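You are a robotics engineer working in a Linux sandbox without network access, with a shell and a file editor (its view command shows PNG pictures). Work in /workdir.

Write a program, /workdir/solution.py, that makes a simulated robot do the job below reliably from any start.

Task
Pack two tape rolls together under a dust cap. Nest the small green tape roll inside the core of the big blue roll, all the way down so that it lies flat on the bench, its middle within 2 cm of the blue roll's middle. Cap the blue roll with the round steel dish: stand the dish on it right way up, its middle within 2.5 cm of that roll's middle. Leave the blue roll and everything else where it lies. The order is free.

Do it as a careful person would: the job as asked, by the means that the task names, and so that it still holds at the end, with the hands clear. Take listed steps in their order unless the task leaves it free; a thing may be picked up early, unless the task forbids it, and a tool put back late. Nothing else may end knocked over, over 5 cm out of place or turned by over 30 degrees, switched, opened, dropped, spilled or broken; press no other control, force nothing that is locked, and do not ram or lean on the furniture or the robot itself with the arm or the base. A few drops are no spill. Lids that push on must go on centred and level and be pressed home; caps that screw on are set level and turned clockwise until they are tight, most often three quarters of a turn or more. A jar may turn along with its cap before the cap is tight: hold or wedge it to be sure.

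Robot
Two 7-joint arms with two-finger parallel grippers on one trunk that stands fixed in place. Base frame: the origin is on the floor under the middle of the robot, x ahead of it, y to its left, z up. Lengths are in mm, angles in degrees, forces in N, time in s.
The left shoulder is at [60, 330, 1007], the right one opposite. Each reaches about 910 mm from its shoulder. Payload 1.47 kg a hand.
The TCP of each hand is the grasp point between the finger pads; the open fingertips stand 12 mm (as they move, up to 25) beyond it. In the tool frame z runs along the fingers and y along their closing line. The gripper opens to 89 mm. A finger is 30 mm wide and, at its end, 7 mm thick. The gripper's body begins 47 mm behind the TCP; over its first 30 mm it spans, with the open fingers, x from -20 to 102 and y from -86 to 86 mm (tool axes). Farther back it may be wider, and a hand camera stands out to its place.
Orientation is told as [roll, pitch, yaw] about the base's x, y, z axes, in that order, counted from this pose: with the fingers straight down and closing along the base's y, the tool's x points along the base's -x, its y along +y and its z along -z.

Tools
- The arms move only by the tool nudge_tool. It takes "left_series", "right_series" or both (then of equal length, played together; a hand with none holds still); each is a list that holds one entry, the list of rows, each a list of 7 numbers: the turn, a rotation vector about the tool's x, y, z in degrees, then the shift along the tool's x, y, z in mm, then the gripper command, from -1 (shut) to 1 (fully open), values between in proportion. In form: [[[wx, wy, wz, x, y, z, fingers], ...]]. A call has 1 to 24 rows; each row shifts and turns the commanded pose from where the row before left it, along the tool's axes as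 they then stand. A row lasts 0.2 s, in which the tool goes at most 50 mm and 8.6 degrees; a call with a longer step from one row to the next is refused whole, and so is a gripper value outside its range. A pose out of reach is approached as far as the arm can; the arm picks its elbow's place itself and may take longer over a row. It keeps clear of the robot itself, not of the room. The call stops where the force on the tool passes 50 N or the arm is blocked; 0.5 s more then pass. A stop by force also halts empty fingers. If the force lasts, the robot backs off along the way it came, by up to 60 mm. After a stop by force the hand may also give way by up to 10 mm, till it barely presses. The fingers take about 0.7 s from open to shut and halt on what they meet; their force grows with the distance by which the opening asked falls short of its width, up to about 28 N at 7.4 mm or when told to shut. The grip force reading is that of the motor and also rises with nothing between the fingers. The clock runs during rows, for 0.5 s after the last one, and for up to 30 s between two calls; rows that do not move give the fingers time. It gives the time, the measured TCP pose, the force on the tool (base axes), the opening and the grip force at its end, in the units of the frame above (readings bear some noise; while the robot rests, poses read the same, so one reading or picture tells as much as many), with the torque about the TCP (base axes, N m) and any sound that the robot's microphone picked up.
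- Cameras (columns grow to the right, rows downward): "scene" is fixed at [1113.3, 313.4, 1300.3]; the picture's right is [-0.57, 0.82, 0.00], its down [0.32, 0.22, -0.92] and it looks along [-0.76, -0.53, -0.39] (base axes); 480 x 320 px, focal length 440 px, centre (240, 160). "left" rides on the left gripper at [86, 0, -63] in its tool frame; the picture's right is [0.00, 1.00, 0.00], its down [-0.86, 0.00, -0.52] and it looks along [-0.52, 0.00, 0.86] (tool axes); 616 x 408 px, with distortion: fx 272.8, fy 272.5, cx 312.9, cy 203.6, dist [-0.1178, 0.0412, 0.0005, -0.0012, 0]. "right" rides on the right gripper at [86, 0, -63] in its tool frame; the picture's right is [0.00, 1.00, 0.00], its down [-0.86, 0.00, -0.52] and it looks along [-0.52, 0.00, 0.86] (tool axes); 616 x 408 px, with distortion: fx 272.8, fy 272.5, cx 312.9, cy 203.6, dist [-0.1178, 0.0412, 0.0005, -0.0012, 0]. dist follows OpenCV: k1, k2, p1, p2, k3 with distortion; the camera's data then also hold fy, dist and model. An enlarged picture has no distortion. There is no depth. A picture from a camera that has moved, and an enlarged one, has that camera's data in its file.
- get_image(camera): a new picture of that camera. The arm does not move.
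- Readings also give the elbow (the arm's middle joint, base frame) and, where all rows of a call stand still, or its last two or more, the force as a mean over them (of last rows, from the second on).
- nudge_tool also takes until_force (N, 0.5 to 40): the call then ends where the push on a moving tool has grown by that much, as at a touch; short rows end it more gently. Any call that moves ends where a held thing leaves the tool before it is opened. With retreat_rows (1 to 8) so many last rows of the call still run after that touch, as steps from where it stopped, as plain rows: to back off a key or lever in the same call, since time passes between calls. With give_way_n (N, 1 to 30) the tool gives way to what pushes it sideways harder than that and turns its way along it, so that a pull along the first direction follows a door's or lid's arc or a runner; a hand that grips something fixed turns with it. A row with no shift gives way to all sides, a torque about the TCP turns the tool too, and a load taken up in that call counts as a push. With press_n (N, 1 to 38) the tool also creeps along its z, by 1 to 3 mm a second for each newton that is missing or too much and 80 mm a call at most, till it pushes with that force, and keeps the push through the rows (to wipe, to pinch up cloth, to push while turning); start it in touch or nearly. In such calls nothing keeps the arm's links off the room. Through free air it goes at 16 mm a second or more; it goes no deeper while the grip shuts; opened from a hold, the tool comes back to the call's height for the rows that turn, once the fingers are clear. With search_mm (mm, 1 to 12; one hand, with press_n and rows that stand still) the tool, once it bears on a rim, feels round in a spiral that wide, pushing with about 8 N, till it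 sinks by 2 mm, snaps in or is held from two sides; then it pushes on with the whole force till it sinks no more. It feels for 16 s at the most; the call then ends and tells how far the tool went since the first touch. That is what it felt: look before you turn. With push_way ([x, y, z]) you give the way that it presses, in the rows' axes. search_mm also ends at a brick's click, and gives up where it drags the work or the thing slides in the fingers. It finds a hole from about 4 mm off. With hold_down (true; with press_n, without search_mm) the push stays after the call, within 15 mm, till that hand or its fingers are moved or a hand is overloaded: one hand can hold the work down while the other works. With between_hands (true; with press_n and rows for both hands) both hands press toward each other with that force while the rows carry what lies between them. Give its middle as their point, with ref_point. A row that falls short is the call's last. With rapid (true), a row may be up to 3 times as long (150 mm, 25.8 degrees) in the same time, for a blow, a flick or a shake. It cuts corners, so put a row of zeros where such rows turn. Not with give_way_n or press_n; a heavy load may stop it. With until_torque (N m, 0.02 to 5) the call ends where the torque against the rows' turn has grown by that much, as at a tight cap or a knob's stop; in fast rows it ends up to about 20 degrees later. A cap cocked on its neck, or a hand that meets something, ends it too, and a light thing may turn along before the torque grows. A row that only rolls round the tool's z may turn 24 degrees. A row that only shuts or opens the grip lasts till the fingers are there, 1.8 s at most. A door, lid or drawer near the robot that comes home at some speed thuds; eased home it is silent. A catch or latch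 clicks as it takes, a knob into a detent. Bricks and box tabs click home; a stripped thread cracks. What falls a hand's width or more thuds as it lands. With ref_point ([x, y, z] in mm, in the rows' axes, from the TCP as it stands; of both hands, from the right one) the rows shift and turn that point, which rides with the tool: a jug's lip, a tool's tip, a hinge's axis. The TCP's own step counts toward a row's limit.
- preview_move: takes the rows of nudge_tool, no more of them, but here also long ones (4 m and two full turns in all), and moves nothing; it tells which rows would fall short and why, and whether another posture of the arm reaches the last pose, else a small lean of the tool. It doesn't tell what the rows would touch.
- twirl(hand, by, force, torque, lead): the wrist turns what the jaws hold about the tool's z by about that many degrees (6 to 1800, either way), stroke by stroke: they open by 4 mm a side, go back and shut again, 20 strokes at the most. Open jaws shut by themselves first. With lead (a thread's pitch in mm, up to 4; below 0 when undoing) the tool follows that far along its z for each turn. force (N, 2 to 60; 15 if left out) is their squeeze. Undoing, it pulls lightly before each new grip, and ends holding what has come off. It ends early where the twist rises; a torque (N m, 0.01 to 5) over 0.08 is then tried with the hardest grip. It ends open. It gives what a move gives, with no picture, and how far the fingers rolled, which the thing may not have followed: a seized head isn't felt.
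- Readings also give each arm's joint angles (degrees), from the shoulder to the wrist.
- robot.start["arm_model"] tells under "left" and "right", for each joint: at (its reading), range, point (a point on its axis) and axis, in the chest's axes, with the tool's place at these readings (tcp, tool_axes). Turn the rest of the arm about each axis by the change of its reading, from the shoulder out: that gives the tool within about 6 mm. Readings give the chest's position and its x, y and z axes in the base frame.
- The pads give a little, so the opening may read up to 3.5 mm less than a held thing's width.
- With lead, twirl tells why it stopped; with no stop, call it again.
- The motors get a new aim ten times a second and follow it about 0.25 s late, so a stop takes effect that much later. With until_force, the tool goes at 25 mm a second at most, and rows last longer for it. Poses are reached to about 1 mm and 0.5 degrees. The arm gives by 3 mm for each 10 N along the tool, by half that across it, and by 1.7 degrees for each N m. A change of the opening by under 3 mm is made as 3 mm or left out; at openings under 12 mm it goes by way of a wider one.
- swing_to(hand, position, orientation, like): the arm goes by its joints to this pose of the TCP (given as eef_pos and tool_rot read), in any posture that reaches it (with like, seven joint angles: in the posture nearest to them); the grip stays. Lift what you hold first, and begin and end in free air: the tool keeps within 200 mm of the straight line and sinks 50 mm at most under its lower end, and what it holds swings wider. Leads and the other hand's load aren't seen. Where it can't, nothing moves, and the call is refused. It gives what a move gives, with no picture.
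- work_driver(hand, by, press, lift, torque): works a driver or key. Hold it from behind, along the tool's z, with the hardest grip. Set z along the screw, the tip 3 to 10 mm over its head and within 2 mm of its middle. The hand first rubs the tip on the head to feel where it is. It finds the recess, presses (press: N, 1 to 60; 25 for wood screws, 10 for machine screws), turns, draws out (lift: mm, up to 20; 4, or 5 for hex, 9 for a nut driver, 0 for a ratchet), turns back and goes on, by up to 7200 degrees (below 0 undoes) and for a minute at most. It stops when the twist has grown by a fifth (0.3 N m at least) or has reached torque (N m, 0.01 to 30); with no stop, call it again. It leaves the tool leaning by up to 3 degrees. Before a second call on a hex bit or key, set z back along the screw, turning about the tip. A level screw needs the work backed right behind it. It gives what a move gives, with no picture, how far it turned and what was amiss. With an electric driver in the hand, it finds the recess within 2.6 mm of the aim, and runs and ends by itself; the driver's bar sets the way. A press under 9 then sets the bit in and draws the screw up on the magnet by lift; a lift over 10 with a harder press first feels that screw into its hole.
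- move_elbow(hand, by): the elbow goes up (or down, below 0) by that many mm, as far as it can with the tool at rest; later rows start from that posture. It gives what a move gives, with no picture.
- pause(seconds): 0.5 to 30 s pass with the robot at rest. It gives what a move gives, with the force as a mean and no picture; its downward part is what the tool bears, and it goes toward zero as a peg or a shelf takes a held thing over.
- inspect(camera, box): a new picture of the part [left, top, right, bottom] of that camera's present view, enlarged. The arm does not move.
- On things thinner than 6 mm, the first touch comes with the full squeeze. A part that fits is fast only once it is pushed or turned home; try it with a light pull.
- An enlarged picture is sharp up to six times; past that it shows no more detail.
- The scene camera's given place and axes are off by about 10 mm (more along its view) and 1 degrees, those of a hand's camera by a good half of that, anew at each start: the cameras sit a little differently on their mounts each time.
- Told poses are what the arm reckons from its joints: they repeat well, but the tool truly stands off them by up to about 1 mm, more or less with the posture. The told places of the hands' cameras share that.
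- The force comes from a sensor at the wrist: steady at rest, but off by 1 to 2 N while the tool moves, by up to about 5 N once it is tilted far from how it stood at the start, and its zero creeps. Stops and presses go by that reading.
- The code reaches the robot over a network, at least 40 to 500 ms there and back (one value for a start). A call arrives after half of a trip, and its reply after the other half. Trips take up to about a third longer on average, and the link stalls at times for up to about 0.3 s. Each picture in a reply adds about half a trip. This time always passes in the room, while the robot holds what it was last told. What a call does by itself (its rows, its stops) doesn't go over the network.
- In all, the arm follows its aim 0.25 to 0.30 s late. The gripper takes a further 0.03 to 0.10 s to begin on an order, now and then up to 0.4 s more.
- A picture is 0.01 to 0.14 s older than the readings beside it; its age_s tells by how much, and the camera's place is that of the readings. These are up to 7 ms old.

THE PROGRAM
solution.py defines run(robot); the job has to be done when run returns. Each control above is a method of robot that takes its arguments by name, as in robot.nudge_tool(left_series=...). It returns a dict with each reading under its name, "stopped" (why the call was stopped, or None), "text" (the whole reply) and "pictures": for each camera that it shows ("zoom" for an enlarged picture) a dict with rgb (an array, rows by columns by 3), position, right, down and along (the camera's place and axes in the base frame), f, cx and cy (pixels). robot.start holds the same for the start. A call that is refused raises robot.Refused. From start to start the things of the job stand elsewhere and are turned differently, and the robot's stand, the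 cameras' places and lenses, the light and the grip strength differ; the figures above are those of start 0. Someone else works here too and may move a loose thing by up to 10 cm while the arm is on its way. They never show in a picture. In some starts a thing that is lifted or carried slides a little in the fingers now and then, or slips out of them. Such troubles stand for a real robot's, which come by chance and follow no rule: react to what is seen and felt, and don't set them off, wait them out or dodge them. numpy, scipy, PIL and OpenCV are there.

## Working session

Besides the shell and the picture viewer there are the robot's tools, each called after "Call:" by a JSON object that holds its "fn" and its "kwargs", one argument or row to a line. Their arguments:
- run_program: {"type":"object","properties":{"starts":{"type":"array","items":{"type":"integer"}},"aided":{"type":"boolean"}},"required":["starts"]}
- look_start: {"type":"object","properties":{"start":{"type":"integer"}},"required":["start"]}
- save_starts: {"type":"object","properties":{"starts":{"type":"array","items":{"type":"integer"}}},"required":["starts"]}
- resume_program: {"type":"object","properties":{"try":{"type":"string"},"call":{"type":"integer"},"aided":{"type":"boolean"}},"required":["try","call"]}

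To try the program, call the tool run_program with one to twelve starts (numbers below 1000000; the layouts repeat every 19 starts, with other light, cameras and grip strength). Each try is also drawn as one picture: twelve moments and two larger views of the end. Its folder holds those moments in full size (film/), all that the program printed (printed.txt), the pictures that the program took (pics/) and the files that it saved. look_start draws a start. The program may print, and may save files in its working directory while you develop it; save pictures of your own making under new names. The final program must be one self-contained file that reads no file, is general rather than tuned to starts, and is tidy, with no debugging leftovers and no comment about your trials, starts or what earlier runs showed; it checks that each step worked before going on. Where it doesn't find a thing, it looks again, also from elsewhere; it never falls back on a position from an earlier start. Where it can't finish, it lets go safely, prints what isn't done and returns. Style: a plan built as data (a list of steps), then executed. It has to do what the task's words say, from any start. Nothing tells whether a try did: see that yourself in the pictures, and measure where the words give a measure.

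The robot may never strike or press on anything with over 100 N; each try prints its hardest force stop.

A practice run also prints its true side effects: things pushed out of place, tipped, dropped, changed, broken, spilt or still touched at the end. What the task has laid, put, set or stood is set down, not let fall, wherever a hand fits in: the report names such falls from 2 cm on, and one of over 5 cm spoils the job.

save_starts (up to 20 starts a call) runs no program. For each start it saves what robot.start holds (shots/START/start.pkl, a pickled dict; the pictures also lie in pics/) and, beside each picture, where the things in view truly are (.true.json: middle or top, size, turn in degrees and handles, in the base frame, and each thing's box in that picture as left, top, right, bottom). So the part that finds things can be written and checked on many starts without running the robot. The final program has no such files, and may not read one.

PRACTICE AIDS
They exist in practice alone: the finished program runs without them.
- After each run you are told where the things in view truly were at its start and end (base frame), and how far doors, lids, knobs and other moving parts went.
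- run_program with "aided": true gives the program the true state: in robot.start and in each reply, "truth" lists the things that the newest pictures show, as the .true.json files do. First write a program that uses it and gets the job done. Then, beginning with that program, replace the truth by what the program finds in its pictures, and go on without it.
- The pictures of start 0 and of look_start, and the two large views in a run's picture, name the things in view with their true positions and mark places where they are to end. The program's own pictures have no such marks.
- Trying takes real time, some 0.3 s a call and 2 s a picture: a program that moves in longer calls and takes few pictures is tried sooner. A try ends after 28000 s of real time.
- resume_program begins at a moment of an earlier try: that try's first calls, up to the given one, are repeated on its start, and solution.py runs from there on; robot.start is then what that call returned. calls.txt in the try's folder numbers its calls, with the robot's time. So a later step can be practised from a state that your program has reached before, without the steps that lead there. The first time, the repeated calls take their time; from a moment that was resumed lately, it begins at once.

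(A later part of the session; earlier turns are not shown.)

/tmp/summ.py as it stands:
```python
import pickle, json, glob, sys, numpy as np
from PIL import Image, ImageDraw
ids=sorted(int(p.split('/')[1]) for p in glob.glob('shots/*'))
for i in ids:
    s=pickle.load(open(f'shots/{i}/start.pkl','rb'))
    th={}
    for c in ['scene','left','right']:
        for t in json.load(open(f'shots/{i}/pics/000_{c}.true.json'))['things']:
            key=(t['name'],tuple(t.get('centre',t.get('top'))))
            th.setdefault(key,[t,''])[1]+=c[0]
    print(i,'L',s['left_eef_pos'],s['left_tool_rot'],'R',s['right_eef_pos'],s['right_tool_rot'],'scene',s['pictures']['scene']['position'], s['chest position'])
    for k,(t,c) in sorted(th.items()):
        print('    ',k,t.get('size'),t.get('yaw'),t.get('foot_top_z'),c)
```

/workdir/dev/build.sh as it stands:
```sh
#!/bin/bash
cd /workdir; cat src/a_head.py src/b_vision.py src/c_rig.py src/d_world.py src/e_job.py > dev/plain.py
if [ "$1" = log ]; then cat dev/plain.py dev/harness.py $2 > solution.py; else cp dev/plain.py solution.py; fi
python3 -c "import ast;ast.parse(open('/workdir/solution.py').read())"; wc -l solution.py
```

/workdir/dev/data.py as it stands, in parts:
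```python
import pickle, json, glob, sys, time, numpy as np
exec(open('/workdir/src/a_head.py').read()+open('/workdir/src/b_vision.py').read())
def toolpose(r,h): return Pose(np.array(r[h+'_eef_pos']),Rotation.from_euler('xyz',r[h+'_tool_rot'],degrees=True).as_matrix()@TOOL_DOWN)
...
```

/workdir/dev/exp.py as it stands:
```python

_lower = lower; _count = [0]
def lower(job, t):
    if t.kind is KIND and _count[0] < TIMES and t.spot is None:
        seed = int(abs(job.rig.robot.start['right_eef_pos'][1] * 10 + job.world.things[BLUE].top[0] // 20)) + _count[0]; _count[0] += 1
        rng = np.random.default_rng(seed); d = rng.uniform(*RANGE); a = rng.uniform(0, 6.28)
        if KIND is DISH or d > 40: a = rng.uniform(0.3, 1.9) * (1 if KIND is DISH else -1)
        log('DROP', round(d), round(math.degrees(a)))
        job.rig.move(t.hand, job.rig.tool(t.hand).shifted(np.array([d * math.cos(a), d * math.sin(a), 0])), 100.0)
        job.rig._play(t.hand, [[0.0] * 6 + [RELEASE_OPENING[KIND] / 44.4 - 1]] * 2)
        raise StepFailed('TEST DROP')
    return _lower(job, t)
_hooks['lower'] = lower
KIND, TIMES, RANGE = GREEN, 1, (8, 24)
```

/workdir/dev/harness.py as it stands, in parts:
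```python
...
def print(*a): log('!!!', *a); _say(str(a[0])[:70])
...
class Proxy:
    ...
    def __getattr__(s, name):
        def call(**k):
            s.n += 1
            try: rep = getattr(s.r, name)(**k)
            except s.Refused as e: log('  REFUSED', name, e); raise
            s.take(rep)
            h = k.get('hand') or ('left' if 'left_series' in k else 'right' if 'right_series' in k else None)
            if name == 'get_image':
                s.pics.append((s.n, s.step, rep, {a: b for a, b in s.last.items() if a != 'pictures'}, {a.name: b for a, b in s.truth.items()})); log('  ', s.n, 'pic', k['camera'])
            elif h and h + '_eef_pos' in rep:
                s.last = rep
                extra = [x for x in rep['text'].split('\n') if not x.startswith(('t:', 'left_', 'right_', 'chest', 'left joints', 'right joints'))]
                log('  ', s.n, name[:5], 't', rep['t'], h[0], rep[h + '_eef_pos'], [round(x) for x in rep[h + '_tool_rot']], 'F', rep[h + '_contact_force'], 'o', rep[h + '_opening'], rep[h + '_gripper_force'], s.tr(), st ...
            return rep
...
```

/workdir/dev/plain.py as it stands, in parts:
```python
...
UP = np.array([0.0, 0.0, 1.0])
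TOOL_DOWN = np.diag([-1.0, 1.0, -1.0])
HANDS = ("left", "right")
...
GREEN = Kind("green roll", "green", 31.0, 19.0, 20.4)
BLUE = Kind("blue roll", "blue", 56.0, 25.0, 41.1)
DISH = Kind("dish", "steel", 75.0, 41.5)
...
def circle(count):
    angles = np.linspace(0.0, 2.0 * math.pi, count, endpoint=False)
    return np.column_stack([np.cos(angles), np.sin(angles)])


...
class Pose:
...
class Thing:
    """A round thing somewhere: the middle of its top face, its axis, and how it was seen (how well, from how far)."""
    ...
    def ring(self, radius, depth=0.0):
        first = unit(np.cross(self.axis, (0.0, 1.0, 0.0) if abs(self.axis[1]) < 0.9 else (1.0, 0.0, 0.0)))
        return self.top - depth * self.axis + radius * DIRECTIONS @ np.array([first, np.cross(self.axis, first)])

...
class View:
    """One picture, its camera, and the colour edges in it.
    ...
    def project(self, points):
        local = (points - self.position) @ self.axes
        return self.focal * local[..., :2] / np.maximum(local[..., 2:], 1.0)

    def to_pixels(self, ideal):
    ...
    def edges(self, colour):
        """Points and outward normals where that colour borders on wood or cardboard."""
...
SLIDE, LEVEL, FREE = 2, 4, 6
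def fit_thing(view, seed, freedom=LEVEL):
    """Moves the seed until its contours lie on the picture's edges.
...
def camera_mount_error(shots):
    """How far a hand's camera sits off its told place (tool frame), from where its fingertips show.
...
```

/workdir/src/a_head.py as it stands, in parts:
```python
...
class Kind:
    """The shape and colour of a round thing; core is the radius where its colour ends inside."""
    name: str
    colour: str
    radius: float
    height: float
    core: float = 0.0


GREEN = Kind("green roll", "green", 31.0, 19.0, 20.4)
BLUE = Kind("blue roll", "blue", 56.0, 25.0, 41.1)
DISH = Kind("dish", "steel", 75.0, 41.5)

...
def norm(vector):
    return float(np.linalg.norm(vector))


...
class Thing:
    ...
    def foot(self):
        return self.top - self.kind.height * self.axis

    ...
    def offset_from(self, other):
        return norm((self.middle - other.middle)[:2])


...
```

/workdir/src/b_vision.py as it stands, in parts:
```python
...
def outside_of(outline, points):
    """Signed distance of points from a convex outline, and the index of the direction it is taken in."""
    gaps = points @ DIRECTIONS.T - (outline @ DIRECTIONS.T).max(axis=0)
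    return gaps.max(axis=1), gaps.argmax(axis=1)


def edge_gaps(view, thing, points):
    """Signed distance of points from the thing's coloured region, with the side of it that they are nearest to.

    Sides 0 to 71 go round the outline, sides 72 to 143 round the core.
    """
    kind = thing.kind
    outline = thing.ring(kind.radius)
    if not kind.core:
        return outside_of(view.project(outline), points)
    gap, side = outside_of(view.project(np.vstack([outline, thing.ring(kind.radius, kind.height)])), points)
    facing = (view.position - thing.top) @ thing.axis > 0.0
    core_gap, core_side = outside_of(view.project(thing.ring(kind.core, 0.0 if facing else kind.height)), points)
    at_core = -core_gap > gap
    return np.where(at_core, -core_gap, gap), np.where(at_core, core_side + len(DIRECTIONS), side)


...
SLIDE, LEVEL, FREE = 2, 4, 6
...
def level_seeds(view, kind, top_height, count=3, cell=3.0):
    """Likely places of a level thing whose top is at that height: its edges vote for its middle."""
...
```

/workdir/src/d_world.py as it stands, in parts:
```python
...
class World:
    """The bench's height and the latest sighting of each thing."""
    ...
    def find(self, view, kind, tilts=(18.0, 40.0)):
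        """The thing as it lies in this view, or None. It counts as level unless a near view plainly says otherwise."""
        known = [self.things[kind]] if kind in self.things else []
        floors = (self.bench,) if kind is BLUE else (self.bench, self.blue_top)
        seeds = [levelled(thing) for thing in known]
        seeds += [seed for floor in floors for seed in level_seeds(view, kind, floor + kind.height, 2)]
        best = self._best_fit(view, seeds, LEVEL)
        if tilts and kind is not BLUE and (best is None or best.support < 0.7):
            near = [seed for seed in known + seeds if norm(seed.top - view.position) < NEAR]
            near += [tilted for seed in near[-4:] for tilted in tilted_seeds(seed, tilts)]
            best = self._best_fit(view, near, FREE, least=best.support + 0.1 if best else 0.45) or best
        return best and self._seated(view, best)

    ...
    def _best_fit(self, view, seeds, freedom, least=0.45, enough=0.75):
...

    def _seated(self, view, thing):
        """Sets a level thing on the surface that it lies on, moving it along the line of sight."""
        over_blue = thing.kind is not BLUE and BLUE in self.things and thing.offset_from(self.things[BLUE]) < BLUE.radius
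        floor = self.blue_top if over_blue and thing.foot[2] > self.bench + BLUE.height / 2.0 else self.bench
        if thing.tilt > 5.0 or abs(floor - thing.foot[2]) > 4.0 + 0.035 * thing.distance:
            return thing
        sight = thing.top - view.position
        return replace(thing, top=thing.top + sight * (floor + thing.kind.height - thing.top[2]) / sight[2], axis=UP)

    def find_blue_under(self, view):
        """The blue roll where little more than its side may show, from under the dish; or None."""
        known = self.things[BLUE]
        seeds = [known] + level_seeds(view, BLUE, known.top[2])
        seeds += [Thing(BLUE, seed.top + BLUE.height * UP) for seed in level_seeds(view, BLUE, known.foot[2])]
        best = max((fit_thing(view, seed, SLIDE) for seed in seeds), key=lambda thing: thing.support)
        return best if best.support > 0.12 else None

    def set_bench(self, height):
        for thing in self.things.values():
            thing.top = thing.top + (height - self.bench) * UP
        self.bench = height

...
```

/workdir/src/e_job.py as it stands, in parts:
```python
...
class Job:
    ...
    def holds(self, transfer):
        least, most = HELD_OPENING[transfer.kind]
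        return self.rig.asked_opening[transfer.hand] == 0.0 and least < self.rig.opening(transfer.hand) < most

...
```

Call:
{"fn": "run_program", "kwargs": {
  "starts": [12,13,14,15,16,17],
  "aided": true
}}

```text
start 12: the program ran to its end; ended at 64 s after 44 calls; force stops 0; side effects: insulating tape was let fall 3 cm into its place; picture: runs/008_start12/film.png
truly, at the start (base frame, mm): insulating tape middle [472.0, -135.0, 869.0], turned 98.0 degrees; bench front top [520.0, 125.0, 860.0], turned -90.0 degrees; parts dish middle [484.0, 383.0, 881.0], turned 25.0 degrees; masking tape middle [434.0, -14.0, 872.0], turned -90.0 degrees; insulating tape middle [560.0, -164.0, 869.0], turned -90.0 degrees; battery plug middle [716.0, 326.0, 894.0], turned -90.0 degrees; black battery lead middle [748.0, 216.0, 871.0]; red battery lead middle [751.0, 223.0, 871.0]; flight battery middle [716.0, 362.0, 876.0], turned -90.0 degrees; flight controller middle [763.0, 212.0, 869.0], turned 46.0 degrees; yellow data tail middle [785.0, 186.0, 895.0]; teal data tail middle [785.0, 184.0, 893.0]; transmitter switch middle [729.0, -145.0, 905.0], turned to -12.0 degrees (shut -12.0, open 12.0); receiver plug middle [779.0, 166.0, 868.0], turned 46.0 degrees; black heat-shrink middle [803.0, 150.0, 904.0], turned -90.0 degrees; blue tape wrap middle [769.0, 111.0, 863.0], turned -166.0 degrees
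truly, at the end (base frame, mm): bench front top [520.0, 125.0, 860.0], turned -90.0 degrees; parts dish middle [432.0, -11.0, 906.0], turned 25.0 degrees; masking tape middle [434.0, -14.0, 872.0], turned -90.0 degrees; servo horn middle [719.0, -412.0, 901.0], turned to 20.0 degrees (shut -62.0, open 62.0); black test servo middle [715.0, -400.0, 879.0], turned -90.0 degrees; test servo lead middle [714.0, -482.0, 861.0]; battery plug middle [716.0, 326.0, 894.0], turned -90.0 degrees; bench scale tare button middle [689.0, -670.0, 879.0], slid to -0.0 (shut 0.0, open 2.0); flight battery middle [716.0, 362.0, 876.0], turned -90.0 degrees; insulating tape middle [560.0, -164.0, 869.0], turned -90.0 degrees
truly, parts that move: transmitter switch turns from -12 (shut) to 12 (open) degrees: -12 at the start, -12 to -12 on the way, -12 at the end; bench scale tare button slides from 0 (shut) to 2 (open) mm: -0 at the start, -0 to -0 on the way, -0 at the end; aileron trim knob turns from -90 (shut) to 90 (open) degrees: -0 at the start, -0 to -0 on the way, -0 at the end; flap lever turns from -25 (shut) to 25 (open) degrees: -25 at the start, -25 to -25 on the way, -25 at the end; aileron stick turns from 0 (shut) to 25 (open) degrees: 0 at the start, 0 to 0 on the way, 0 at the end; servo horn turns from -62 (shut) to 62 (open) degrees: 20 at the start, 20 to 20 on the way, 20 at the end
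the move was stopped: stopped in row 8 (left hand): the held thing lef

start 13: the program ran to its end; ended at 82 s after 58 calls; force stops 0; side effects: none; picture: runs/008_start13/film.png
truly, at the start (base frame, mm): insulating tape middle [572.0, -192.0, 869.0], turned -50.0 degrees; bench front top [620.0, 175.0, 860.0], turned -90.0 degrees; parts dish middle [645.0, 335.0, 881.0], turned -38.0 degrees; masking tape middle [559.0, -28.0, 872.0], turned -90.0 degrees; insulating tape middle [660.0, -155.0, 869.0], turned -90.0 degrees
truly, at the end (base frame, mm): bench front top [620.0, 175.0, 860.0], turned -90.0 degrees; parts dish middle [557.0, -25.0, 906.0], turned -36.0 degrees; masking tape middle [560.0, -28.0, 872.0], turned -90.0 degrees
truly, parts that move: aileron trim knob turns from -90 (shut) to 90 (open) degrees: -0 at the start, -0 to -0 on the way, -0 at the end; transmitter switch turns from -12 (shut) to 12 (open) degrees: -12 at the start, -12 to -12 on the way, -12 at the end; servo horn turns from -62 (shut) to 62 (open) degrees: 20 at the start, 20 to 20 on the way, 20 at the end; aileron stick turns from 0 (shut) to 25 (open) degrees: 0 at the start, 0 to 0 on the way, 0 at the end; flap lever turns from -25 (shut) to 25 (open) degrees: -25 at the start, -25 to -25 on the way, -25 at the end; tester switch turns from -12 (shut) to 12 (open) degrees: -12 at the start, -12 to -12 on the way, -12 at the end; tester knob turns from -120 (shut) to 120 (open) degrees: -0 at the start, -0 to -0 on the way, -0 at the end; tweezers prong turns from 0 (shut) to 5 (open) degrees: -0 at the start, -0 to -0 on the way, -0 at the end
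the green roll has been moved; looking again
TEST DROP; looking again

start 14: the program ran to its end; ended at 66 s after 48 calls; force stops 0; side effects: none; picture: runs/008_start14/film.png
truly, at the start (base frame, mm): insulating tape middle [683.0, -353.0, 869.0], turned 154.0 degrees; bench front top [570.0, 175.0, 860.0], turned -90.0 degrees; parts dish middle [573.0, 319.0, 881.0], turned -137.0 degrees; masking tape middle [504.0, -14.0, 872.0], turned -90.0 degrees; vice screw bar middle [375.0, -880.0, 906.0], turned to 0.0 degrees (shut 0.0, open -200.0); vice jaw middle [449.0, -880.0, 930.0], slid to 0.0 (shut 0.0, open 80.0); insulating tape middle [566.0, -300.0, 869.0], turned -90.0 degrees; bench scale tare button middle [739.0, -620.0, 879.0], slid to -0.0 (shut 0.0, open 2.0)
truly, at the end (base frame, mm): bench front top [570.0, 175.0, 860.0], turned -90.0 degrees; parts dish middle [501.0, -11.0, 906.0], turned -165.0 degrees; masking tape middle [505.0, -15.0, 872.0], turned -90.0 degrees; insulating tape middle [566.0, -300.0, 869.0], turned -90.0 degrees; vice jaw middle [449.0, -880.0, 930.0], slid to 0.0 (shut 0.0, open 80.0)
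truly, parts that move: vice screw bar turns from 0 (shut) to -200 (open) degrees: 0 at the start, 0 to 0 on the way, 0 at the end; vice jaw slides from 0 (shut) to 80 (open) mm: 0 at the start, 0 to 0 on the way, 0 at the end; bench scale tare button slides from 0 (shut) to 2 (open) mm: -0 at the start, -0 to -0 on the way, -0 at the end; servo horn turns from -62 (shut) to 62 (open) degrees: 20 at the start, 20 to 20 on the way, 20 at the end; aileron trim knob turns from -90 (shut) to 90 (open) degrees: -0 at the start, -0 to -0 on the way, -0 at the end; tester knob turns from -120 (shut) to 120 (open) degrees: -0 at the start, -0 to -0 on the way, -0 at the end; tester switch turns from -12 (shut) to 12 (open) degrees: -12 at the start, -12 to -12 on the way, -12 at the end; aileron stick turns from 0 (shut) to 25 (open) degrees: 0 at the start, 0 to 0 on the way, 0 at the end
TEST DROP; looking again

start 15: the program ran to its end; ended at 98 s after 76 calls; force stops 0; side effects: none; picture: runs/008_start15/film.png
truly, at the start (base frame, mm): insulating tape middle [532.0, -217.0, 869.0], turned -138.0 degrees; bench front top [570.0, 125.0, 860.0], turned -90.0 degrees; parts dish middle [594.0, 157.0, 881.0], turned 16.0 degrees; masking tape middle [646.0, -121.0, 872.0], turned -90.0 degrees; insulating tape middle [610.0, -306.0, 869.0], turned -90.0 degrees; transmitter switch middle [779.0, -145.0, 905.0], turned to -12.0 degrees (shut -12.0, open 12.0); aileron trim knob middle [782.0, -255.0, 910.0], turned to -0.0 degrees (shut -90.0, open 90.0); flap lever middle [829.0, -154.0, 922.0], turned to -25.0 degrees (shut -25.0, open 25.0)
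truly, at the end (base frame, mm): bench front top [570.0, 125.0, 860.0], turned -90.0 degrees; parts dish middle [643.0, -118.0, 906.0], turned 15.0 degrees; masking tape middle [646.0, -121.0, 872.0], turned -90.0 degrees; insulating tape middle [610.0, -306.0, 869.0], turned -90.0 degrees
truly, parts that move: transmitter switch turns from -12 (shut) to 12 (open) degrees: -12 at the start, -12 to -12 on the way, -12 at the end; aileron trim knob turns from -90 (shut) to 90 (open) degrees: -0 at the start, -0 to -0 on the way, -0 at the end; flap lever turns from -25 (shut) to 25 (open) degrees: -25 at the start, -25 to -25 on the way, -25 at the end; aileron stick turns from 0 (shut) to 25 (open) degrees: 0 at the start, 0 to 0 on the way, 0 at the end; servo horn turns from -62 (shut) to 62 (open) degrees: 20 at the start, 20 to 20 on the way, 20 at the end; tester switch turns from -12 (shut) to 12 (open) degrees: -12 at the start, -12 to -12 on the way, -12 at the end; tester knob turns from -120 (shut) to 120 (open) degrees: -0 at the start, -0 to -0 on the way, -0 at the end
TEST DROP; looking again
the dish does not show where it should; looking again
the blue roll does not show where it should; looking again

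start 16: the program ran to its end; ended at 115 s after 86 calls; force stops 0; side effects: insulating tape was let fall 3 cm into its place; picture: runs/008_start16/film.png
truly, at the start (base frame, mm): insulating tape middle [482.0, -252.0, 869.0], turned -31.0 degrees; bench front top [570.0, 175.0, 860.0], turned -90.0 degrees; parts dish middle [536.0, 233.0, 881.0], turned -157.0 degrees; masking tape middle [608.0, -202.0, 872.0], turned -90.0 degrees; insulating tape middle [610.0, -450.0, 869.0], turned -90.0 degrees
truly, at the end (base frame, mm): bench front top [570.0, 175.0, 860.0], turned -90.0 degrees; parts dish middle [603.0, -199.0, 906.0], turned -155.0 degrees; masking tape middle [608.0, -201.0, 872.0], turned -90.0 degrees; insulating tape middle [610.0, -450.0, 869.0], turned -90.0 degrees; vice jaw middle [449.0, -880.0, 930.0], slid to 0.0 (shut 0.0, open 80.0)
truly, parts that move: aileron trim knob turns from -90 (shut) to 90 (open) degrees: -0 at the start, -0 to -0 on the way, -0 at the end; servo horn turns from -62 (shut) to 62 (open) degrees: 20 at the start, 20 to 20 on the way, 20 at the end; transmitter switch turns from -12 (shut) to 12 (open) degrees: -12 at the start, -12 to -12 on the way, -12 at the end; aileron stick turns from 0 (shut) to 25 (open) degrees: 0 at the start, 0 to 0 on the way, 0 at the end; flap lever turns from -25 (shut) to 25 (open) degrees: -25 at the start, -25 to -25 on the way, -25 at the end; tester switch turns from -12 (shut) to 12 (open) degrees: -12 at the start, -12 to -12 on the way, -12 at the end; tester knob turns from -120 (shut) to 120 (open) degrees: -0 at the start, -0 to -0 on the way, -0 at the end; bench scale tare button slides from 0 (shut) to 2 (open) mm: -0 at the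 start, -0 to -0 on the way, -0 at the end
the green roll has been moved; looking again
TEST DROP; looking again
the blue roll does not show where it should; looking again

start 17: the program ran to its end; ended at 65 s after 48 calls; force stops 0; side effects: insulating tape was let fall 4 cm into its place; picture: runs/008_start17/film.png
truly, at the start (base frame, mm): insulating tape middle [574.0, -236.0, 869.0], turned 142.0 degrees; bench front top [620.0, 175.0, 860.0], turned -90.0 degrees; parts dish middle [674.0, 304.0, 881.0], turned -2.0 degrees; masking tape middle [596.0, -104.0, 872.0], turned -90.0 degrees; vice screw bar middle [425.0, -880.0, 906.0], turned to 0.0 degrees (shut 0.0, open -200.0); vice jaw middle [499.0, -880.0, 930.0], slid to 0.0 (shut 0.0, open 80.0)
truly, at the end (base frame, mm): bench front top [620.0, 175.0, 860.0], turned -90.0 degrees; parts dish middle [592.0, -104.0, 906.0], turned -4.0 degrees; masking tape middle [597.0, -104.0, 872.0], turned -90.0 degrees; insulating tape middle [660.0, -376.0, 869.0], turned -90.0 degrees
truly, parts that move: vice screw bar turns from 0 (shut) to -200 (open) degrees: 0 at the start, 0 to 0 on the way, 0 at the end; vice jaw slides from 0 (shut) to 80 (open) mm: 0 at the start, 0 to 0 on the way, 0 at the end; aileron trim knob turns from -90 (shut) to 90 (open) degrees: -0 at the start, -0 to -0 on the way, -0 at the end; servo horn turns from -62 (shut) to 62 (open) degrees: 20 at the start, 20 to 20 on the way, 20 at the end; transmitter switch turns from -12 (shut) to 12 (open) degrees: -12 at the start, -12 to -12 on the way, -12 at the end; aileron stick turns from 0 (shut) to 25 (open) degrees: 0 at the start, 0 to 0 on the way, 0 at the end; flap lever turns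 from -25 (shut) to 25 (open) degrees: -25 at the start, -25 to -25 on the way, -25 at the end; tester knob turns from -120 (shut) to 120 (open) degrees: -0 at the start, -0 to -0 on the way, -0 at the end
TEST DROP; looking again
```

```bash
cd /workdir; python3 dev/summ.py 008; for s in 12 13 14 15 16 17; do echo "== $s"; grep -A3 "^DROP" runs/008_start$s/out.txt | grep -v '!!!' | sed 's/.* o /o /' | cut -c1-120; grep "^> push" runs/008_start$s/out.txt; done; grep -B12 -A8 '!!!' runs/008_start12/out.txt | cut -c1-220
```

```text
  12 g None s 4mm z906 bmove 0 F3 lg b60.0 >60.6 !the move was stopped: stopped in row ld b60.6 ca/3 al/3 slow1/1
  13 g None s 4mm z906 bmove 1 F3 rg b58.2 !the green roll has been moved; looki rg b58.2 >59.9 gdrop40 gdrop0 !TEST DROP; looking again ld b59.9 slow0
  14 g None s 6mm z906 bmove 1 F3 rg b60.1 >60.0 gdrop39 gdrop0 !TEST DROP; looking again ld b60.0 slow0
  15 g None s 4mm z906 bmove 0 F3 rg b60.2 >60.5 gdrop40 gdrop0 !TEST DROP; looking again rd b60.5 !the dish does not show where it shou rd b60.5 !the blue roll does not show where it rd b60.5 slow0
  16 g None s 5mm z906 bmove 1 F3 rg b58.8 !the green roll has been moved; looki rg b58.9 >59.9 gdrop41 gdrop0 !TEST DROP; looking again rd b59.9 !the blue roll does not show where it rd b59.9 slow0
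  17 g None s 5mm z906 bmove 1 F3 rg b58.2 >60.3 gdrop40 gdrop0 !TEST DROP; looking again ld b60.3 slow0
== 12
== 13
DROP 15 47
o 60.9 26.4 s[645,335,881] b[559,-28,872] g[568,-18,909]/2 
o 71.7 0.1 s[645,335,881] b[559,-28,872] g[561,-29,869] 
   = cpu 0.0 bench 859.9 | s [-1.6 -0.2 -0.3] t0 s0.72 | b [-1.7  1.2  0.4] t0 s0.71 | g [-4.5  0.7 38.6] t0 s0.88
== 14
DROP 21 100
o 61.2 21.9 s[573,319,881] b[504,-14,872] g[502,6,908] 
o 72.6 0.0 s[573,319,881] b[504,-14,872] g[500,-12,869] 
   = cpu 0.0 bench 860.0 | s [ 1.2  2.9 -0.2] t0 s1.00 | b [-0.2 -0.4  0.5] t0 s0.68 | g [ 5.  -2.2 38.7] t0 s0.88
== 15
DROP 22 79
o 62.1 27.0 s[594,157,881] b[646,-121,872] g[649,-100,909] 
o 71.9 0.0 s[594,157,881] b[646,-121,872] g[645,-120,869] 
   = cpu 0.0 bench 860.5 | s [1.2 2.7 0.3] t0 s0.92 | b [-0.2  0.1  1. ] t0 s0.65 | g [-0.3 -1.9 38.5] t0 s0.76
== 16
DROP 15 73
o 62.0 27.8 s[536,233,881] b[608,-202,872] g[611,-188,910] 
o 72.0 0.0 s[536,233,881] b[608,-202,872] g[613,-196,869] 
   = cpu 0.0 bench 859.9 | s [ 2.6  3.3 -0.3] t0 s1.00 | b [-0.1  0.5  0.4] t0 s0.68 | g [-5.1 -6.6 38.2] t0 s0.88
== 17
DROP 15 14
o 61.6 24.3 s[674,304,881] b[596,-104,872] g[609,-102,909] 
o 72.4 0.1 s[674,304,881] b[596,-104,872] g[602,-104,869] 
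   = cpu 0.0 bench 860.3 | s [  6.3 -17.7   0.1] t0 s1.00 | b [-1.1  1.1  0.8] t0 s0.68 | g [-8.  -0.2 38.4] t0 s0.89
   = cpu 0.0 bench 860.6 | s [5.1 1.7 0.4] t0 s0.89 | b [2.1 1.  1.1] t0 s0.86 | g [-1.9 -1.8  0.1] t0 s0.97
> lift left green roll
   14 nudge t 19.8 l [471.8, -134.3, 927.9] [0, 0, 15] F [0.1, 0.1, -0.4] o 61.2 27.9 s[484,383,881] b[434,-14,872] g[472,-134,907] 
   15 pic left
   = cpu 0.1 bench 860.6 | s [5.1 1.7 0.4] t0 s0.89 | b [2.1 1.  1.1] t0 s0.86 | g [ 1.   0.2 -1.9] t0 s0.83
> carry left green roll
   16 nudge t 21.4 l [463.2, -106.6, 929.6] [0, 0, 15] F [0.2, 0.1, -0.4] o 61.2 27.8 s[484,383,881] b[434,-14,872] g[463,-107,909] 
   17 pic left
   = cpu 0.1 bench 860.6 | s [5.1 1.7 0.4] t0 s0.89 | b [ 0.8 -1.1  1.1] t0 s0.74 | g [ 0.9  0.5 -1.9] t0 s0.83
> align left green roll
   18 nudge t 24.3 l [434.4, -15.2, 929.8] [0, 0, 15] F [0.2, 0.1, 0.2] o 26.8 2.7 s[484,383,881] b[434,-14,872] g[434,-11,869] ['stopped in row 8 (left hand): the held thing left the tool; the commanded pose is now th
   = cpu 0.0 bench 860.6 | s [5.1 1.7 0.4] t0 s0.89 | b [ 0.8 -1.1  1.1] t0 s0.74 | g [ 29.9 -95.5  38.1] t0 s0.83
!!! the move was stopped: stopped in row 8 (left hand): the held thing left the tool; the commanded pose is now the measured one; looking again
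> let_go
   19 nudge t 26.0 l [434.4, -15.2, 929.8] [0, 0, 15] F [0.1, 0.2, 0.1] o 72.4 0.1 s[484,383,881] b[434,-14,872] g[434,-11,869] 
   20 nudge t 27.1 l [434.2, -14.9, 953.7] [0, 0, 15] F [0.5, 0.1, 0.0] o 72.4 0.1 s[484,383,881] b[434,-14,872] g[434,-11,869] 
   21 nudge t 28.4 l [434.2, -15.2, 1028.6] [0, 0, 15] F [-0.2, 0.3, -0.1] o 72.4 0.1 s[484,383,881] b[434,-14,872] g[434,-11,869] 
   = cpu 0.0 bench 860.6 | s [5.1 1.7 0.4] t0 s0.89 | b [ 0.8 -1.1  1.1] t0 s0.74 | g [ 29.9 -95.5  38.1] t0 s0.83
> survey
   22 pic left
   23 pic right
```

```bash
cd /workdir; grep -B6 -A1 '!!! the \(dish\|blue\)' runs/008_start15/out.txt runs/008_start16/out.txt -h | cut -c1-200
```

```text
   = cpu 0.0 bench 860.5 | s [ 172.8 -346.4   -1.8] t23 s0.47 | b [-0.2  0.1  1. ] t0 s0.65 | g [1.  1.1 1. ] t0 s0.82
> approach right dish
   28 swing t 32.8 r [686.4, -203.6, 1046.0] [1, -12, -73] F [-0.2, 0.2, 0.0] o 71.9 0.1 s[594,157,881] b[646,-121,872] g[645,-120,869] 
   29 nudge t 34.2 r [686.3, -203.8, 1045.6] [1, -13, -73] F [-0.1, 0.1, 0.0] o 27.5 0.1 s[594,157,881] b[646,-121,872] g[645,-120,869] 
   30 pic right
   = cpu 2.3 bench 860.5 | s [ 172.8 -346.4   -1.8] t23 s0.47 | b [-0.2  0.1  1. ] t0 s0.65 | g [1.  1.1 1. ] t0 s0.82 {'left': array([ 1.8, -7.5,  6.2]), 'right': array([-8.8,  2.2, 12.5])} (np.float
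!!! the dish does not show where it should; looking again
> let_go
--
   45 pic right
   = cpu 0.5 bench 860.5 | s [ 1.6  0.5 -0.4] t0 s0.50 | b [-1.   2.8  1. ] t0 s0.56 | g [1.  1.1 1. ] t0 s0.82
> align right dish
   46 nudge t 58.9 r [607.7, -179.2, 941.3] [20, 0, -30] F [0.0, 0.4, -3.1] o 5.5 26.0 s[643,-119,925] b[646,-121,872] g[645,-120,869] 
   47 pic right
   = cpu 0.5 bench 860.5 | s [ 2.   2.2 -1.2] t0 s0.39 | b [-1.   2.8  1. ] t0 s0.56 | g [1.  1.1 1. ] t0 s0.82
!!! the blue roll does not show where it should; looking again
> let_go
--
   55 pic right
   = cpu 0.1 bench 859.9 | s [ 1.1 -0.5 -1. ] t0 s0.64 | b [-3.5  1.7  0.4] t0 s0.57 | g [ 0.7 -0.5  0.4] t0 s0.76
> align right dish
   56 nudge t 74.5 r [568.6, -260.9, 940.5] [20, 0, -30] F [0.0, -0.3, -2.7] o 4.4 26.8 s[603,-200,925]/1 b[608,-202,872] g[613,-196,869] 
   57 pic right
   = cpu 0.1 bench 859.9 | s [ 1.9  0.  -0.8] t0 s0.61 | b [-3.5  1.7  0.4] t0 s0.57 | g [ 0.7 -0.5  0.4] t0 s0.76
!!! the blue roll does not show where it should; looking again
> let_go
```

```bash
cd /workdir; cat > dev/pp.py <<'EOF'
import pickle,sys,numpy as np
from PIL import Image
ims=[]
for a in sys.argv[2:]:
    run,n=a.split(':')
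    for k,step,rep,last,tr in pickle.load(open(f'/workdir/runs/{run}/pics.pkl','rb')):
        if k==int(n): ims.append(Image.fromarray(list(rep['pictures'].values())[0]['rgb']))
c=int(sys.argv[1]); im=Image.new('RGB',(616*c,408*((len(ims)+c-1)//c)))
for k,i in enumerate(ims): im.paste(i,((k%c)*616,(k//c)*408))
im.save('/tmp/g.png')
EOF
grep -A3 "> align right dish" runs/008_start16/out.txt | cut -c1-150 | tail -4;  python3 dev/pp.py 2 008_start15:47 008_start16:57 008_start16:55 006_start2:51
```

```text
> align right dish
   79 nudge t 107.1 r [568.3, -260.9, 942.4] [20, 0, -30] F [0.3, -0.4, -2.9] o 4.8 26.9 s[604,-200,926]/1 b[608,-202,872] g[613,-196,869] 
   80 pic right
   = cpu 0.1 bench 859.9 | s [ 1.5  0.  -1.3] t0 s0.64 | b [0.9 0.  0.4] t0 s0.21 | g [ 0.7 -0.5  0.4] t0 s0.76
```

View /tmp/g.png

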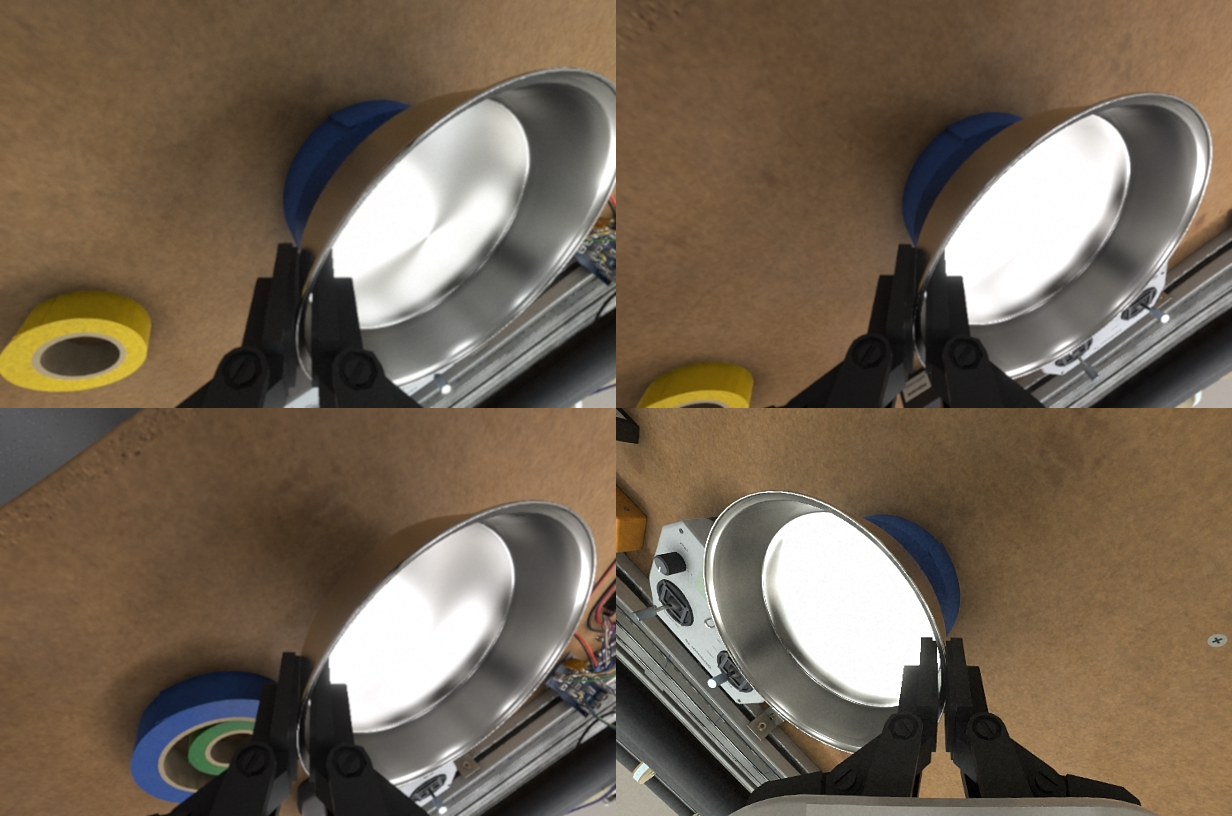

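```bash
cd /workdir; cat > dev/lib.py <<'EOF'
import pickle, json, sys, time, glob, re
exec(''.join(open(f'/workdir/src/{n}.py').read() for n in ('a_head','b_vision','c_rig','d_world','e_job')))
np.set_printoptions(suppress=True,precision=1,linewidth=200)
KINDS={k.name:k for k in (GREEN,BLUE,DISH)}
def toolpose(r,h): return Pose(np.array(r[h+'_eef_pos']),Rotation.from_euler('xyz',r[h+'_tool_rot'],degrees=True).as_matrix()@TOOL_DOWN)
def shots(run):
    """yields n, step, camera, view, truth, tool, opening"""
    cal={h:[] for h in HANDS}; err={h:np.zeros(3) for h in HANDS}
    for n,step,rep,last,tr in pickle.load(open(run+'/pics.pkl','rb')):
        h,pic=list(rep['pictures'].items())[0]
        T={KINDS[k]:(np.array(t['centre'])+(0,0,.5*(k!='dish')),t['tilt']) for k,t in tr.items()}
        if h=='scene': yield n,step,h,(lambda pic=pic:View(pic)),T,None,None; continue
        tool=toolpose(last,h)
        if step in('survey','approach') and len(cal[h])<3: cal[h].append((View(pic),tool,last[h+'_opening'])); err[h]=camera_mount_error(cal[h])
        def mk(pic=pic,d=tool.axes@err[h]):
            v=View(pic,d); v.rgb=pic['rgb']; return v
        yield n,step,h,mk,T,tool,last[h+'_opening']
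def draw(v,colour,things,scale=2):
    im=cv2.resize(v.rgb,None,fx=scale,fy=scale).copy()
    for p in v.to_pixels(v.edges(colour)[0]): cv2.circle(im,tuple(((p+.5)*scale).astype(int)),1,(255,0,0),-1)
    for t,c in zip(things,((0,255,0),(255,255,0),(0,255,255))):
        for r,d in ((t.kind.radius,0),(t.kind.radius,t.kind.height*bool(t.kind.core)),(t.kind.core or t.kind.radius,0)):
            cv2.polylines(im,[((v.to_pixels(v.project(t.ring(r,d)))+.5)*scale).astype(np.int32)],True,c,1)
    return im
EOF
cat > dev/t1.py <<'EOF'
exec(open('/workdir/dev/lib.py').read())
ims=[]
for run,k in (('008_start15',47),('008_start16',57)):
    for n,step,h,mk,T,tool,o in shots('/workdir/runs/'+run):
        if n==k:
            v=mk(); t=Thing(BLUE,T[BLUE][0]+12.5*UP+(-3,2,0)); f=fit_thing(v,t,SLIDE); print(f.middle-T[BLUE][0],f.support)
            ims.append(draw(v,'blue',[t,f])[100:700,450:1050])
cv2.imwrite('/tmp/g.png',np.hstack(ims)[...,::-1])
EOF
python3 dev/t1.py
```

```text
[-1.6 -6.6  0. ] 0.08333333333333333
[ 0.8 -0.1  0. ] 0.20833333333333334
```

View /tmp/g.png

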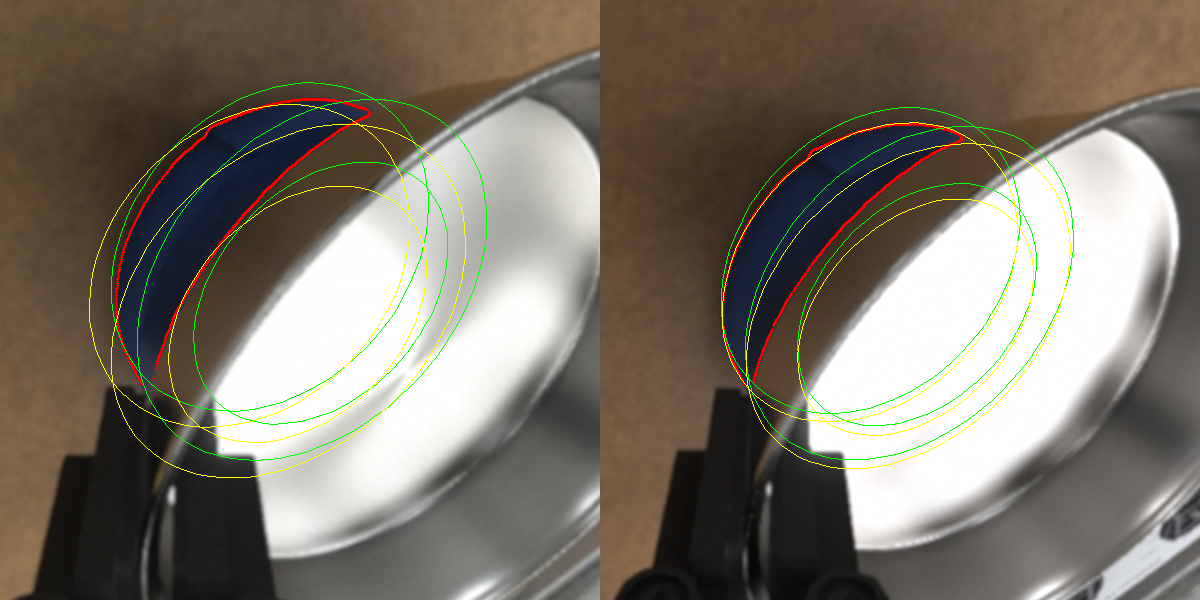

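```bash
cd /workdir; python3 - <<'EOF'
p='/workdir/src/a_head.py'; s=open(p).read()
s=s.replace('''    """The shape and colour of a round thing; core is the radius where its colour ends inside."""''','''    """The shape and colour of a round thing.

    Core is the radius where its colour ends inside. A mirroring side shows no colour of its own.
    """''')
s=s.replace("    core: float = 0.0\n","    core: float = 0.0\n    mirrors: bool = False\n")
s=s.replace('75.0, 41.5)','75.0, 41.5, mirrors=True)')
open(p,'w').write(s)
p='/workdir/src/b_vision.py'; s=open(p).read()
s=s.replace('''    outline = thing.ring(kind.radius)
    if not kind.core:
        return outside_of(view.project(outline), points)
    gap, side = outside_of(view.project(np.vstack([outline, thing.ring(kind.radius, kind.height)])), points)
''','''    outline = np.vstack([thing.ring(kind.radius, depth) for depth in ((0.0,) if kind.mirrors else (0.0, kind.height))])
    gap, side = outside_of(view.project(outline), points)
    if not kind.core:
        return gap, side
''')
open(p,'w').write(s)
p='/workdir/src/d_world.py'; s=open(p).read()
old=s[s.index("    def find_blue_under"):s.index("    def set_bench")]
new='''    def find_blue_under(self, view):
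        """The blue roll by its outer contour alone, which is all that shows from under the dish; or None."""
        known = replace(self.things[BLUE], kind=replace(BLUE, core=0.0))
        seeds = [known] + [replace(seed, top=seed.top + BLUE.height * UP)
                           for seed in level_seeds(view, known.kind, known.foot[2])]
        best = self._best_fit(view, seeds, SLIDE, least=0.2, enough=0.3)
        return best and replace(best, kind=BLUE)

'''
s=s.replace(old,new)
s=s.replace('''            best = self._best_fit(view, near, FREE, least=best.support + 0.1 if best else 0.45) or best
''','''            tilted = self._best_fit(view, near, FREE, least=best.support + 0.1 if best else 0.45)
            if tilted and (tilted.support > 0.65 or self._overlaps_blue(tilted, kind.radius)):
                best = tilted
''')
s=s.replace('''    def _seated(self, view, thing):''','''    def _overlaps_blue(self, thing, reach=0.0):
        return thing.kind is not BLUE and BLUE in self.things and thing.offset_from(self.things[BLUE]) < BLUE.radius + reach

    def _seated(self, view, thing):''')
s=s.replace('''        over_blue = thing.kind is not BLUE and BLUE in self.things and thing.offset_from(self.things[BLUE]) < BLUE.radius
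        floor = self.blue_top if over_blue and thing.foot[2] > self.bench + BLUE.height / 2.0 else self.bench
''','''        on_blue = self._overlaps_blue(thing) and thing.foot[2] > self.bench + BLUE.height / 2.0
        floor = self.blue_top if on_blue else self.bench
''')
open(p,'w').write(s)
EOF
cat > dev/t2.py <<'EOF'
exec(open('/workdir/dev/lib.py').read())
for run in sorted(sum([glob.glob(f'/workdir/runs/{a}_start*') for a in sys.argv[1:]],[])):
    o=''
    for n,step,h,mk,T,tool,op in shots(run):
        if step in('align','confirm') and op<30:
            v=mk(); w=World(); w.bench=860
            res=[]
            for d in ((0,0,0),(6,-6,0),(-30,25,0),(50,50,0)):
                w.things[BLUE]=Thing(BLUE,T[BLUE][0]+12.5*UP+d); f=w.find_blue_under(v)
                res.append('-' if f is None else f'{norm(f.middle-T[BLUE][0]):.0f}/{f.support:.2f}')
            o+=f' | {n}{step[0]} '+' '.join(res)
    print(run[-11:],o)
EOF
python3 dev/t2.py 007 008; echo "GREEN_GRIP_DEPTH = 17.0" > dev/exp.py; dev/build.sh log dev/exp.py
```

```text
007_start10  | 39a 1/0.33 1/0.33 1/0.33 1/0.33 | 44c - - - -
007_start11  | 40a 1/0.39 1/0.39 1/0.39 1/0.39 | 45c - - - -
/007_start3  | 38a 1/0.42 1/0.42 1/0.42 1/0.42 | 43c - - - -
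/007_start4  | 50a 1/0.42 1/0.42 1/0.42 1/0.42 | 55c - - - -
/007_start5  | 40a 1/0.42 1/0.42 1/0.42 1/0.42 | 45c - - - -
/007_start7  | 48a 1/0.42 1/0.42 1/0.42 1/0.42 | 53c - - - -
/007_start8  | 41a 1/0.42 1/0.42 1/0.42 1/0.42 | 46c - - - -
/007_start9  | 40a 1/0.42 1/0.42 1/0.42 1/0.42 | 45c 1/0.25 1/0.25 1/0.25 1/0.25
008_start12  | 38a 1/0.42 1/0.42 1/0.42 1/0.42 | 43c - - - -
008_start13  | 52a 1/0.39 1/0.39 1/0.39 1/0.39 | 57c - - - -
008_start14  | 42a 1/0.42 1/0.42 1/0.42 1/0.42 | 47c - - - -
008_start15  | 47a 1/0.39 1/0.39 1/0.39 1/0.39 | 70a 1/0.39 1/0.39 1/0.39 1/0.39 | 75c - - - -
008_start16  | 57a 1/0.42 1/0.42 1/0.42 1/0.42 | 80a 1/0.42 1/0.42 1/0.42 1/0.42 | 85c - - - -
008_start17  | 42a 2/0.39 2/0.39 2/0.39 2/0.39 | 47c - - - -
1273 solution.py
```

Call:
{"fn": "run_program", "kwargs": {
  "starts": [1,12],
  "aided": true
}}

```text
start 1: the program ran to its end; ended at 58 s after 44 calls; force stops 0; side effects: none; picture: runs/009_start1/film.png
truly, at the start (base frame, mm): insulating tape middle [603.0, -143.0, 869.0], turned -132.0 degrees; bench front top [520.0, 225.0, 860.0], turned -90.0 degrees; parts dish middle [515.0, 295.0, 881.0], turned 10.0 degrees; masking tape middle [493.0, -8.0, 872.0], turned -90.0 degrees; insulating tape middle [560.0, -294.0, 869.0], turned -90.0 degrees; black battery lead middle [748.0, 316.0, 871.0]; red battery lead middle [751.0, 323.0, 871.0]; blue tape wrap middle [769.0, 211.0, 863.0], turned -166.0 degrees; aileron trim knob middle [732.0, -155.0, 910.0], turned to -0.0 degrees (shut -90.0, open 90.0); flight controller middle [763.0, 312.0, 869.0], turned 46.0 degrees; battery plug middle [716.0, 426.0, 894.0], turned -90.0 degrees; yellow data tail middle [785.0, 286.0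, 895.0]; teal data tail middle [785.0, 284.0, 893.0]; transmitter switch middle [729.0, -45.0, 905.0], turned to -12.0 degrees (shut -12.0, open 12.0); receiver plug middle [779.0, 266.0, 868.0], turned 46.0 degrees; black heat-shrink middle [803.0, 250.0, 904.0], turned -90.0 degrees
truly, at the end (base frame, mm): insulating tape middle [494.0, -7.0, 869.0], turned -137.0 degrees; bench front top [520.0, 225.0, 860.0], turned -90.0 degrees; parts dish middle [492.0, -6.0, 906.0], turned 13.0 degrees; masking tape middle [494.0, -7.0, 872.0], turned -90.0 degrees; insulating tape middle [560.0, -294.0, 869.0], turned -90.0 degrees; vice jaw middle [399.0, -830.0, 930.0], slid to 0.0 (shut 0.0, open 80.0); bench scale tare button middle [689.0, -570.0, 879.0], slid to -0.0 (shut 0.0, open 2.0); vice screw bar middle [325.0, -830.0, 906.0], turned to 0.0 degrees (shut 0.0, open -200.0); flight battery middle [716.0, 462.0, 876.0], turned -90.0 degrees; test servo lead middle [714.0, -382.0, 861.0]; servo horn middle [719.0, -312.0, 901.0], turned to 20.0 degrees (shut -62.0, open 62.0); flux brush middle [688.0, -665.0, 864.0], turned 90.0 degrees
truly, parts that move: aileron trim knob turns from -90 (shut) to 90 (open) degrees: -0 at the start, -0 to -0 on the way, -0 at the end; transmitter switch turns from -12 (shut) to 12 (open) degrees: -12 at the start, -12 to -12 on the way, -12 at the end; aileron stick turns from 0 (shut) to 25 (open) degrees: 0 at the start, 0 to 0 on the way, 0 at the end; flap lever turns from -25 (shut) to 25 (open) degrees: -25 at the start, -25 to -25 on the way, -25 at the end; servo horn turns from -62 (shut) to 62 (open) degrees: 20 at the start, 20 to 20 on the way, 20 at the end; tester switch turns from -12 (shut) to 12 (open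) degrees: -12 at the start, -12 to -12 on the way, -12 at the end; tester knob turns from -120 (shut) to 120 (open) degrees: -0 at the start, -0 to -0 on the way, -0 at the end; vice jaw slides from 0 (shut) to 80 (open) mm: 0 at the start, 0 to 0 on the way, 0 at the end

start 12: the program ran to its end; ended at 73 s after 56 calls; force stops 0; side effects: none; picture: runs/009_start12/film.png
truly, at the start (base frame, mm): insulating tape middle [472.0, -135.0, 869.0], turned 98.0 degrees; bench front top [520.0, 125.0, 860.0], turned -90.0 degrees; parts dish middle [484.0, 383.0, 881.0], turned 25.0 degrees; masking tape middle [434.0, -14.0, 872.0], turned -90.0 degrees; insulating tape middle [560.0, -164.0, 869.0], turned -90.0 degrees; battery plug middle [716.0, 326.0, 894.0], turned -90.0 degrees; black battery lead middle [748.0, 216.0, 871.0]; red battery lead middle [751.0, 223.0, 871.0]; flight battery middle [716.0, 362.0, 876.0], turned -90.0 degrees; flight controller middle [763.0, 212.0, 869.0], turned 46.0 degrees; yellow data tail middle [785.0, 186.0, 895.0]; teal data tail middle [785.0, 184.0, 893.0]; transmitter switch middle [729.0, -145.0, 905.0], turned to -12.0 degrees (shut -12.0, open 12.0); receiver plug middle [779.0, 166.0, 868.0], turned 46.0 degrees; black heat-shrink middle [803.0, 150.0, 904.0], turned -90.0 degrees; blue tape wrap middle [769.0, 111.0, 863.0], turned -166.0 degrees
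truly, at the end (base frame, mm): bench front top [520.0, 125.0, 860.0], turned -90.0 degrees; parts dish middle [432.0, -13.0, 906.0], turned 26.0 degrees; masking tape middle [435.0, -15.0, 872.0], turned -90.0 degrees; servo horn middle [719.0, -412.0, 901.0], turned to 20.0 degrees (shut -62.0, open 62.0); black test servo middle [715.0, -400.0, 879.0], turned -90.0 degrees; test servo lead middle [714.0, -482.0, 861.0]; battery plug middle [716.0, 326.0, 894.0], turned -90.0 degrees; bench scale tare button middle [689.0, -670.0, 879.0], slid to -0.0 (shut 0.0, open 2.0); flight battery middle [716.0, 362.0, 876.0], turned -90.0 degrees; insulating tape middle [560.0, -164.0, 869.0], turned -90.0 degrees
truly, parts that move: transmitter switch turns from -12 (shut) to 12 (open) degrees: -12 at the start, -12 to -12 on the way, -12 at the end; bench scale tare button slides from 0 (shut) to 2 (open) mm: -0 at the start, -0 to -0 on the way, -0 at the end; aileron trim knob turns from -90 (shut) to 90 (open) degrees: -0 at the start, -0 to -0 on the way, -0 at the end; flap lever turns from -25 (shut) to 25 (open) degrees: -25 at the start, -25 to -25 on the way, -25 at the end; aileron stick turns from 0 (shut) to 25 (open) degrees: 0 at the start, 0 to 0 on the way, 0 at the end; servo horn turns from -62 (shut) to 62 (open) degrees: 20 at the start, 20 to 20 on the way, 20 at the end; tester switch turns from -12 (shut) to 12 (open) degrees: -12 at the start, -12 to -12 on the way, -12 at the end; tester knob turns from -120 (shut) to 120 (open) degrees: -0 at the start, -0 to -0 on the way, -0 at the end
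the green roll has been moved; looking again
```

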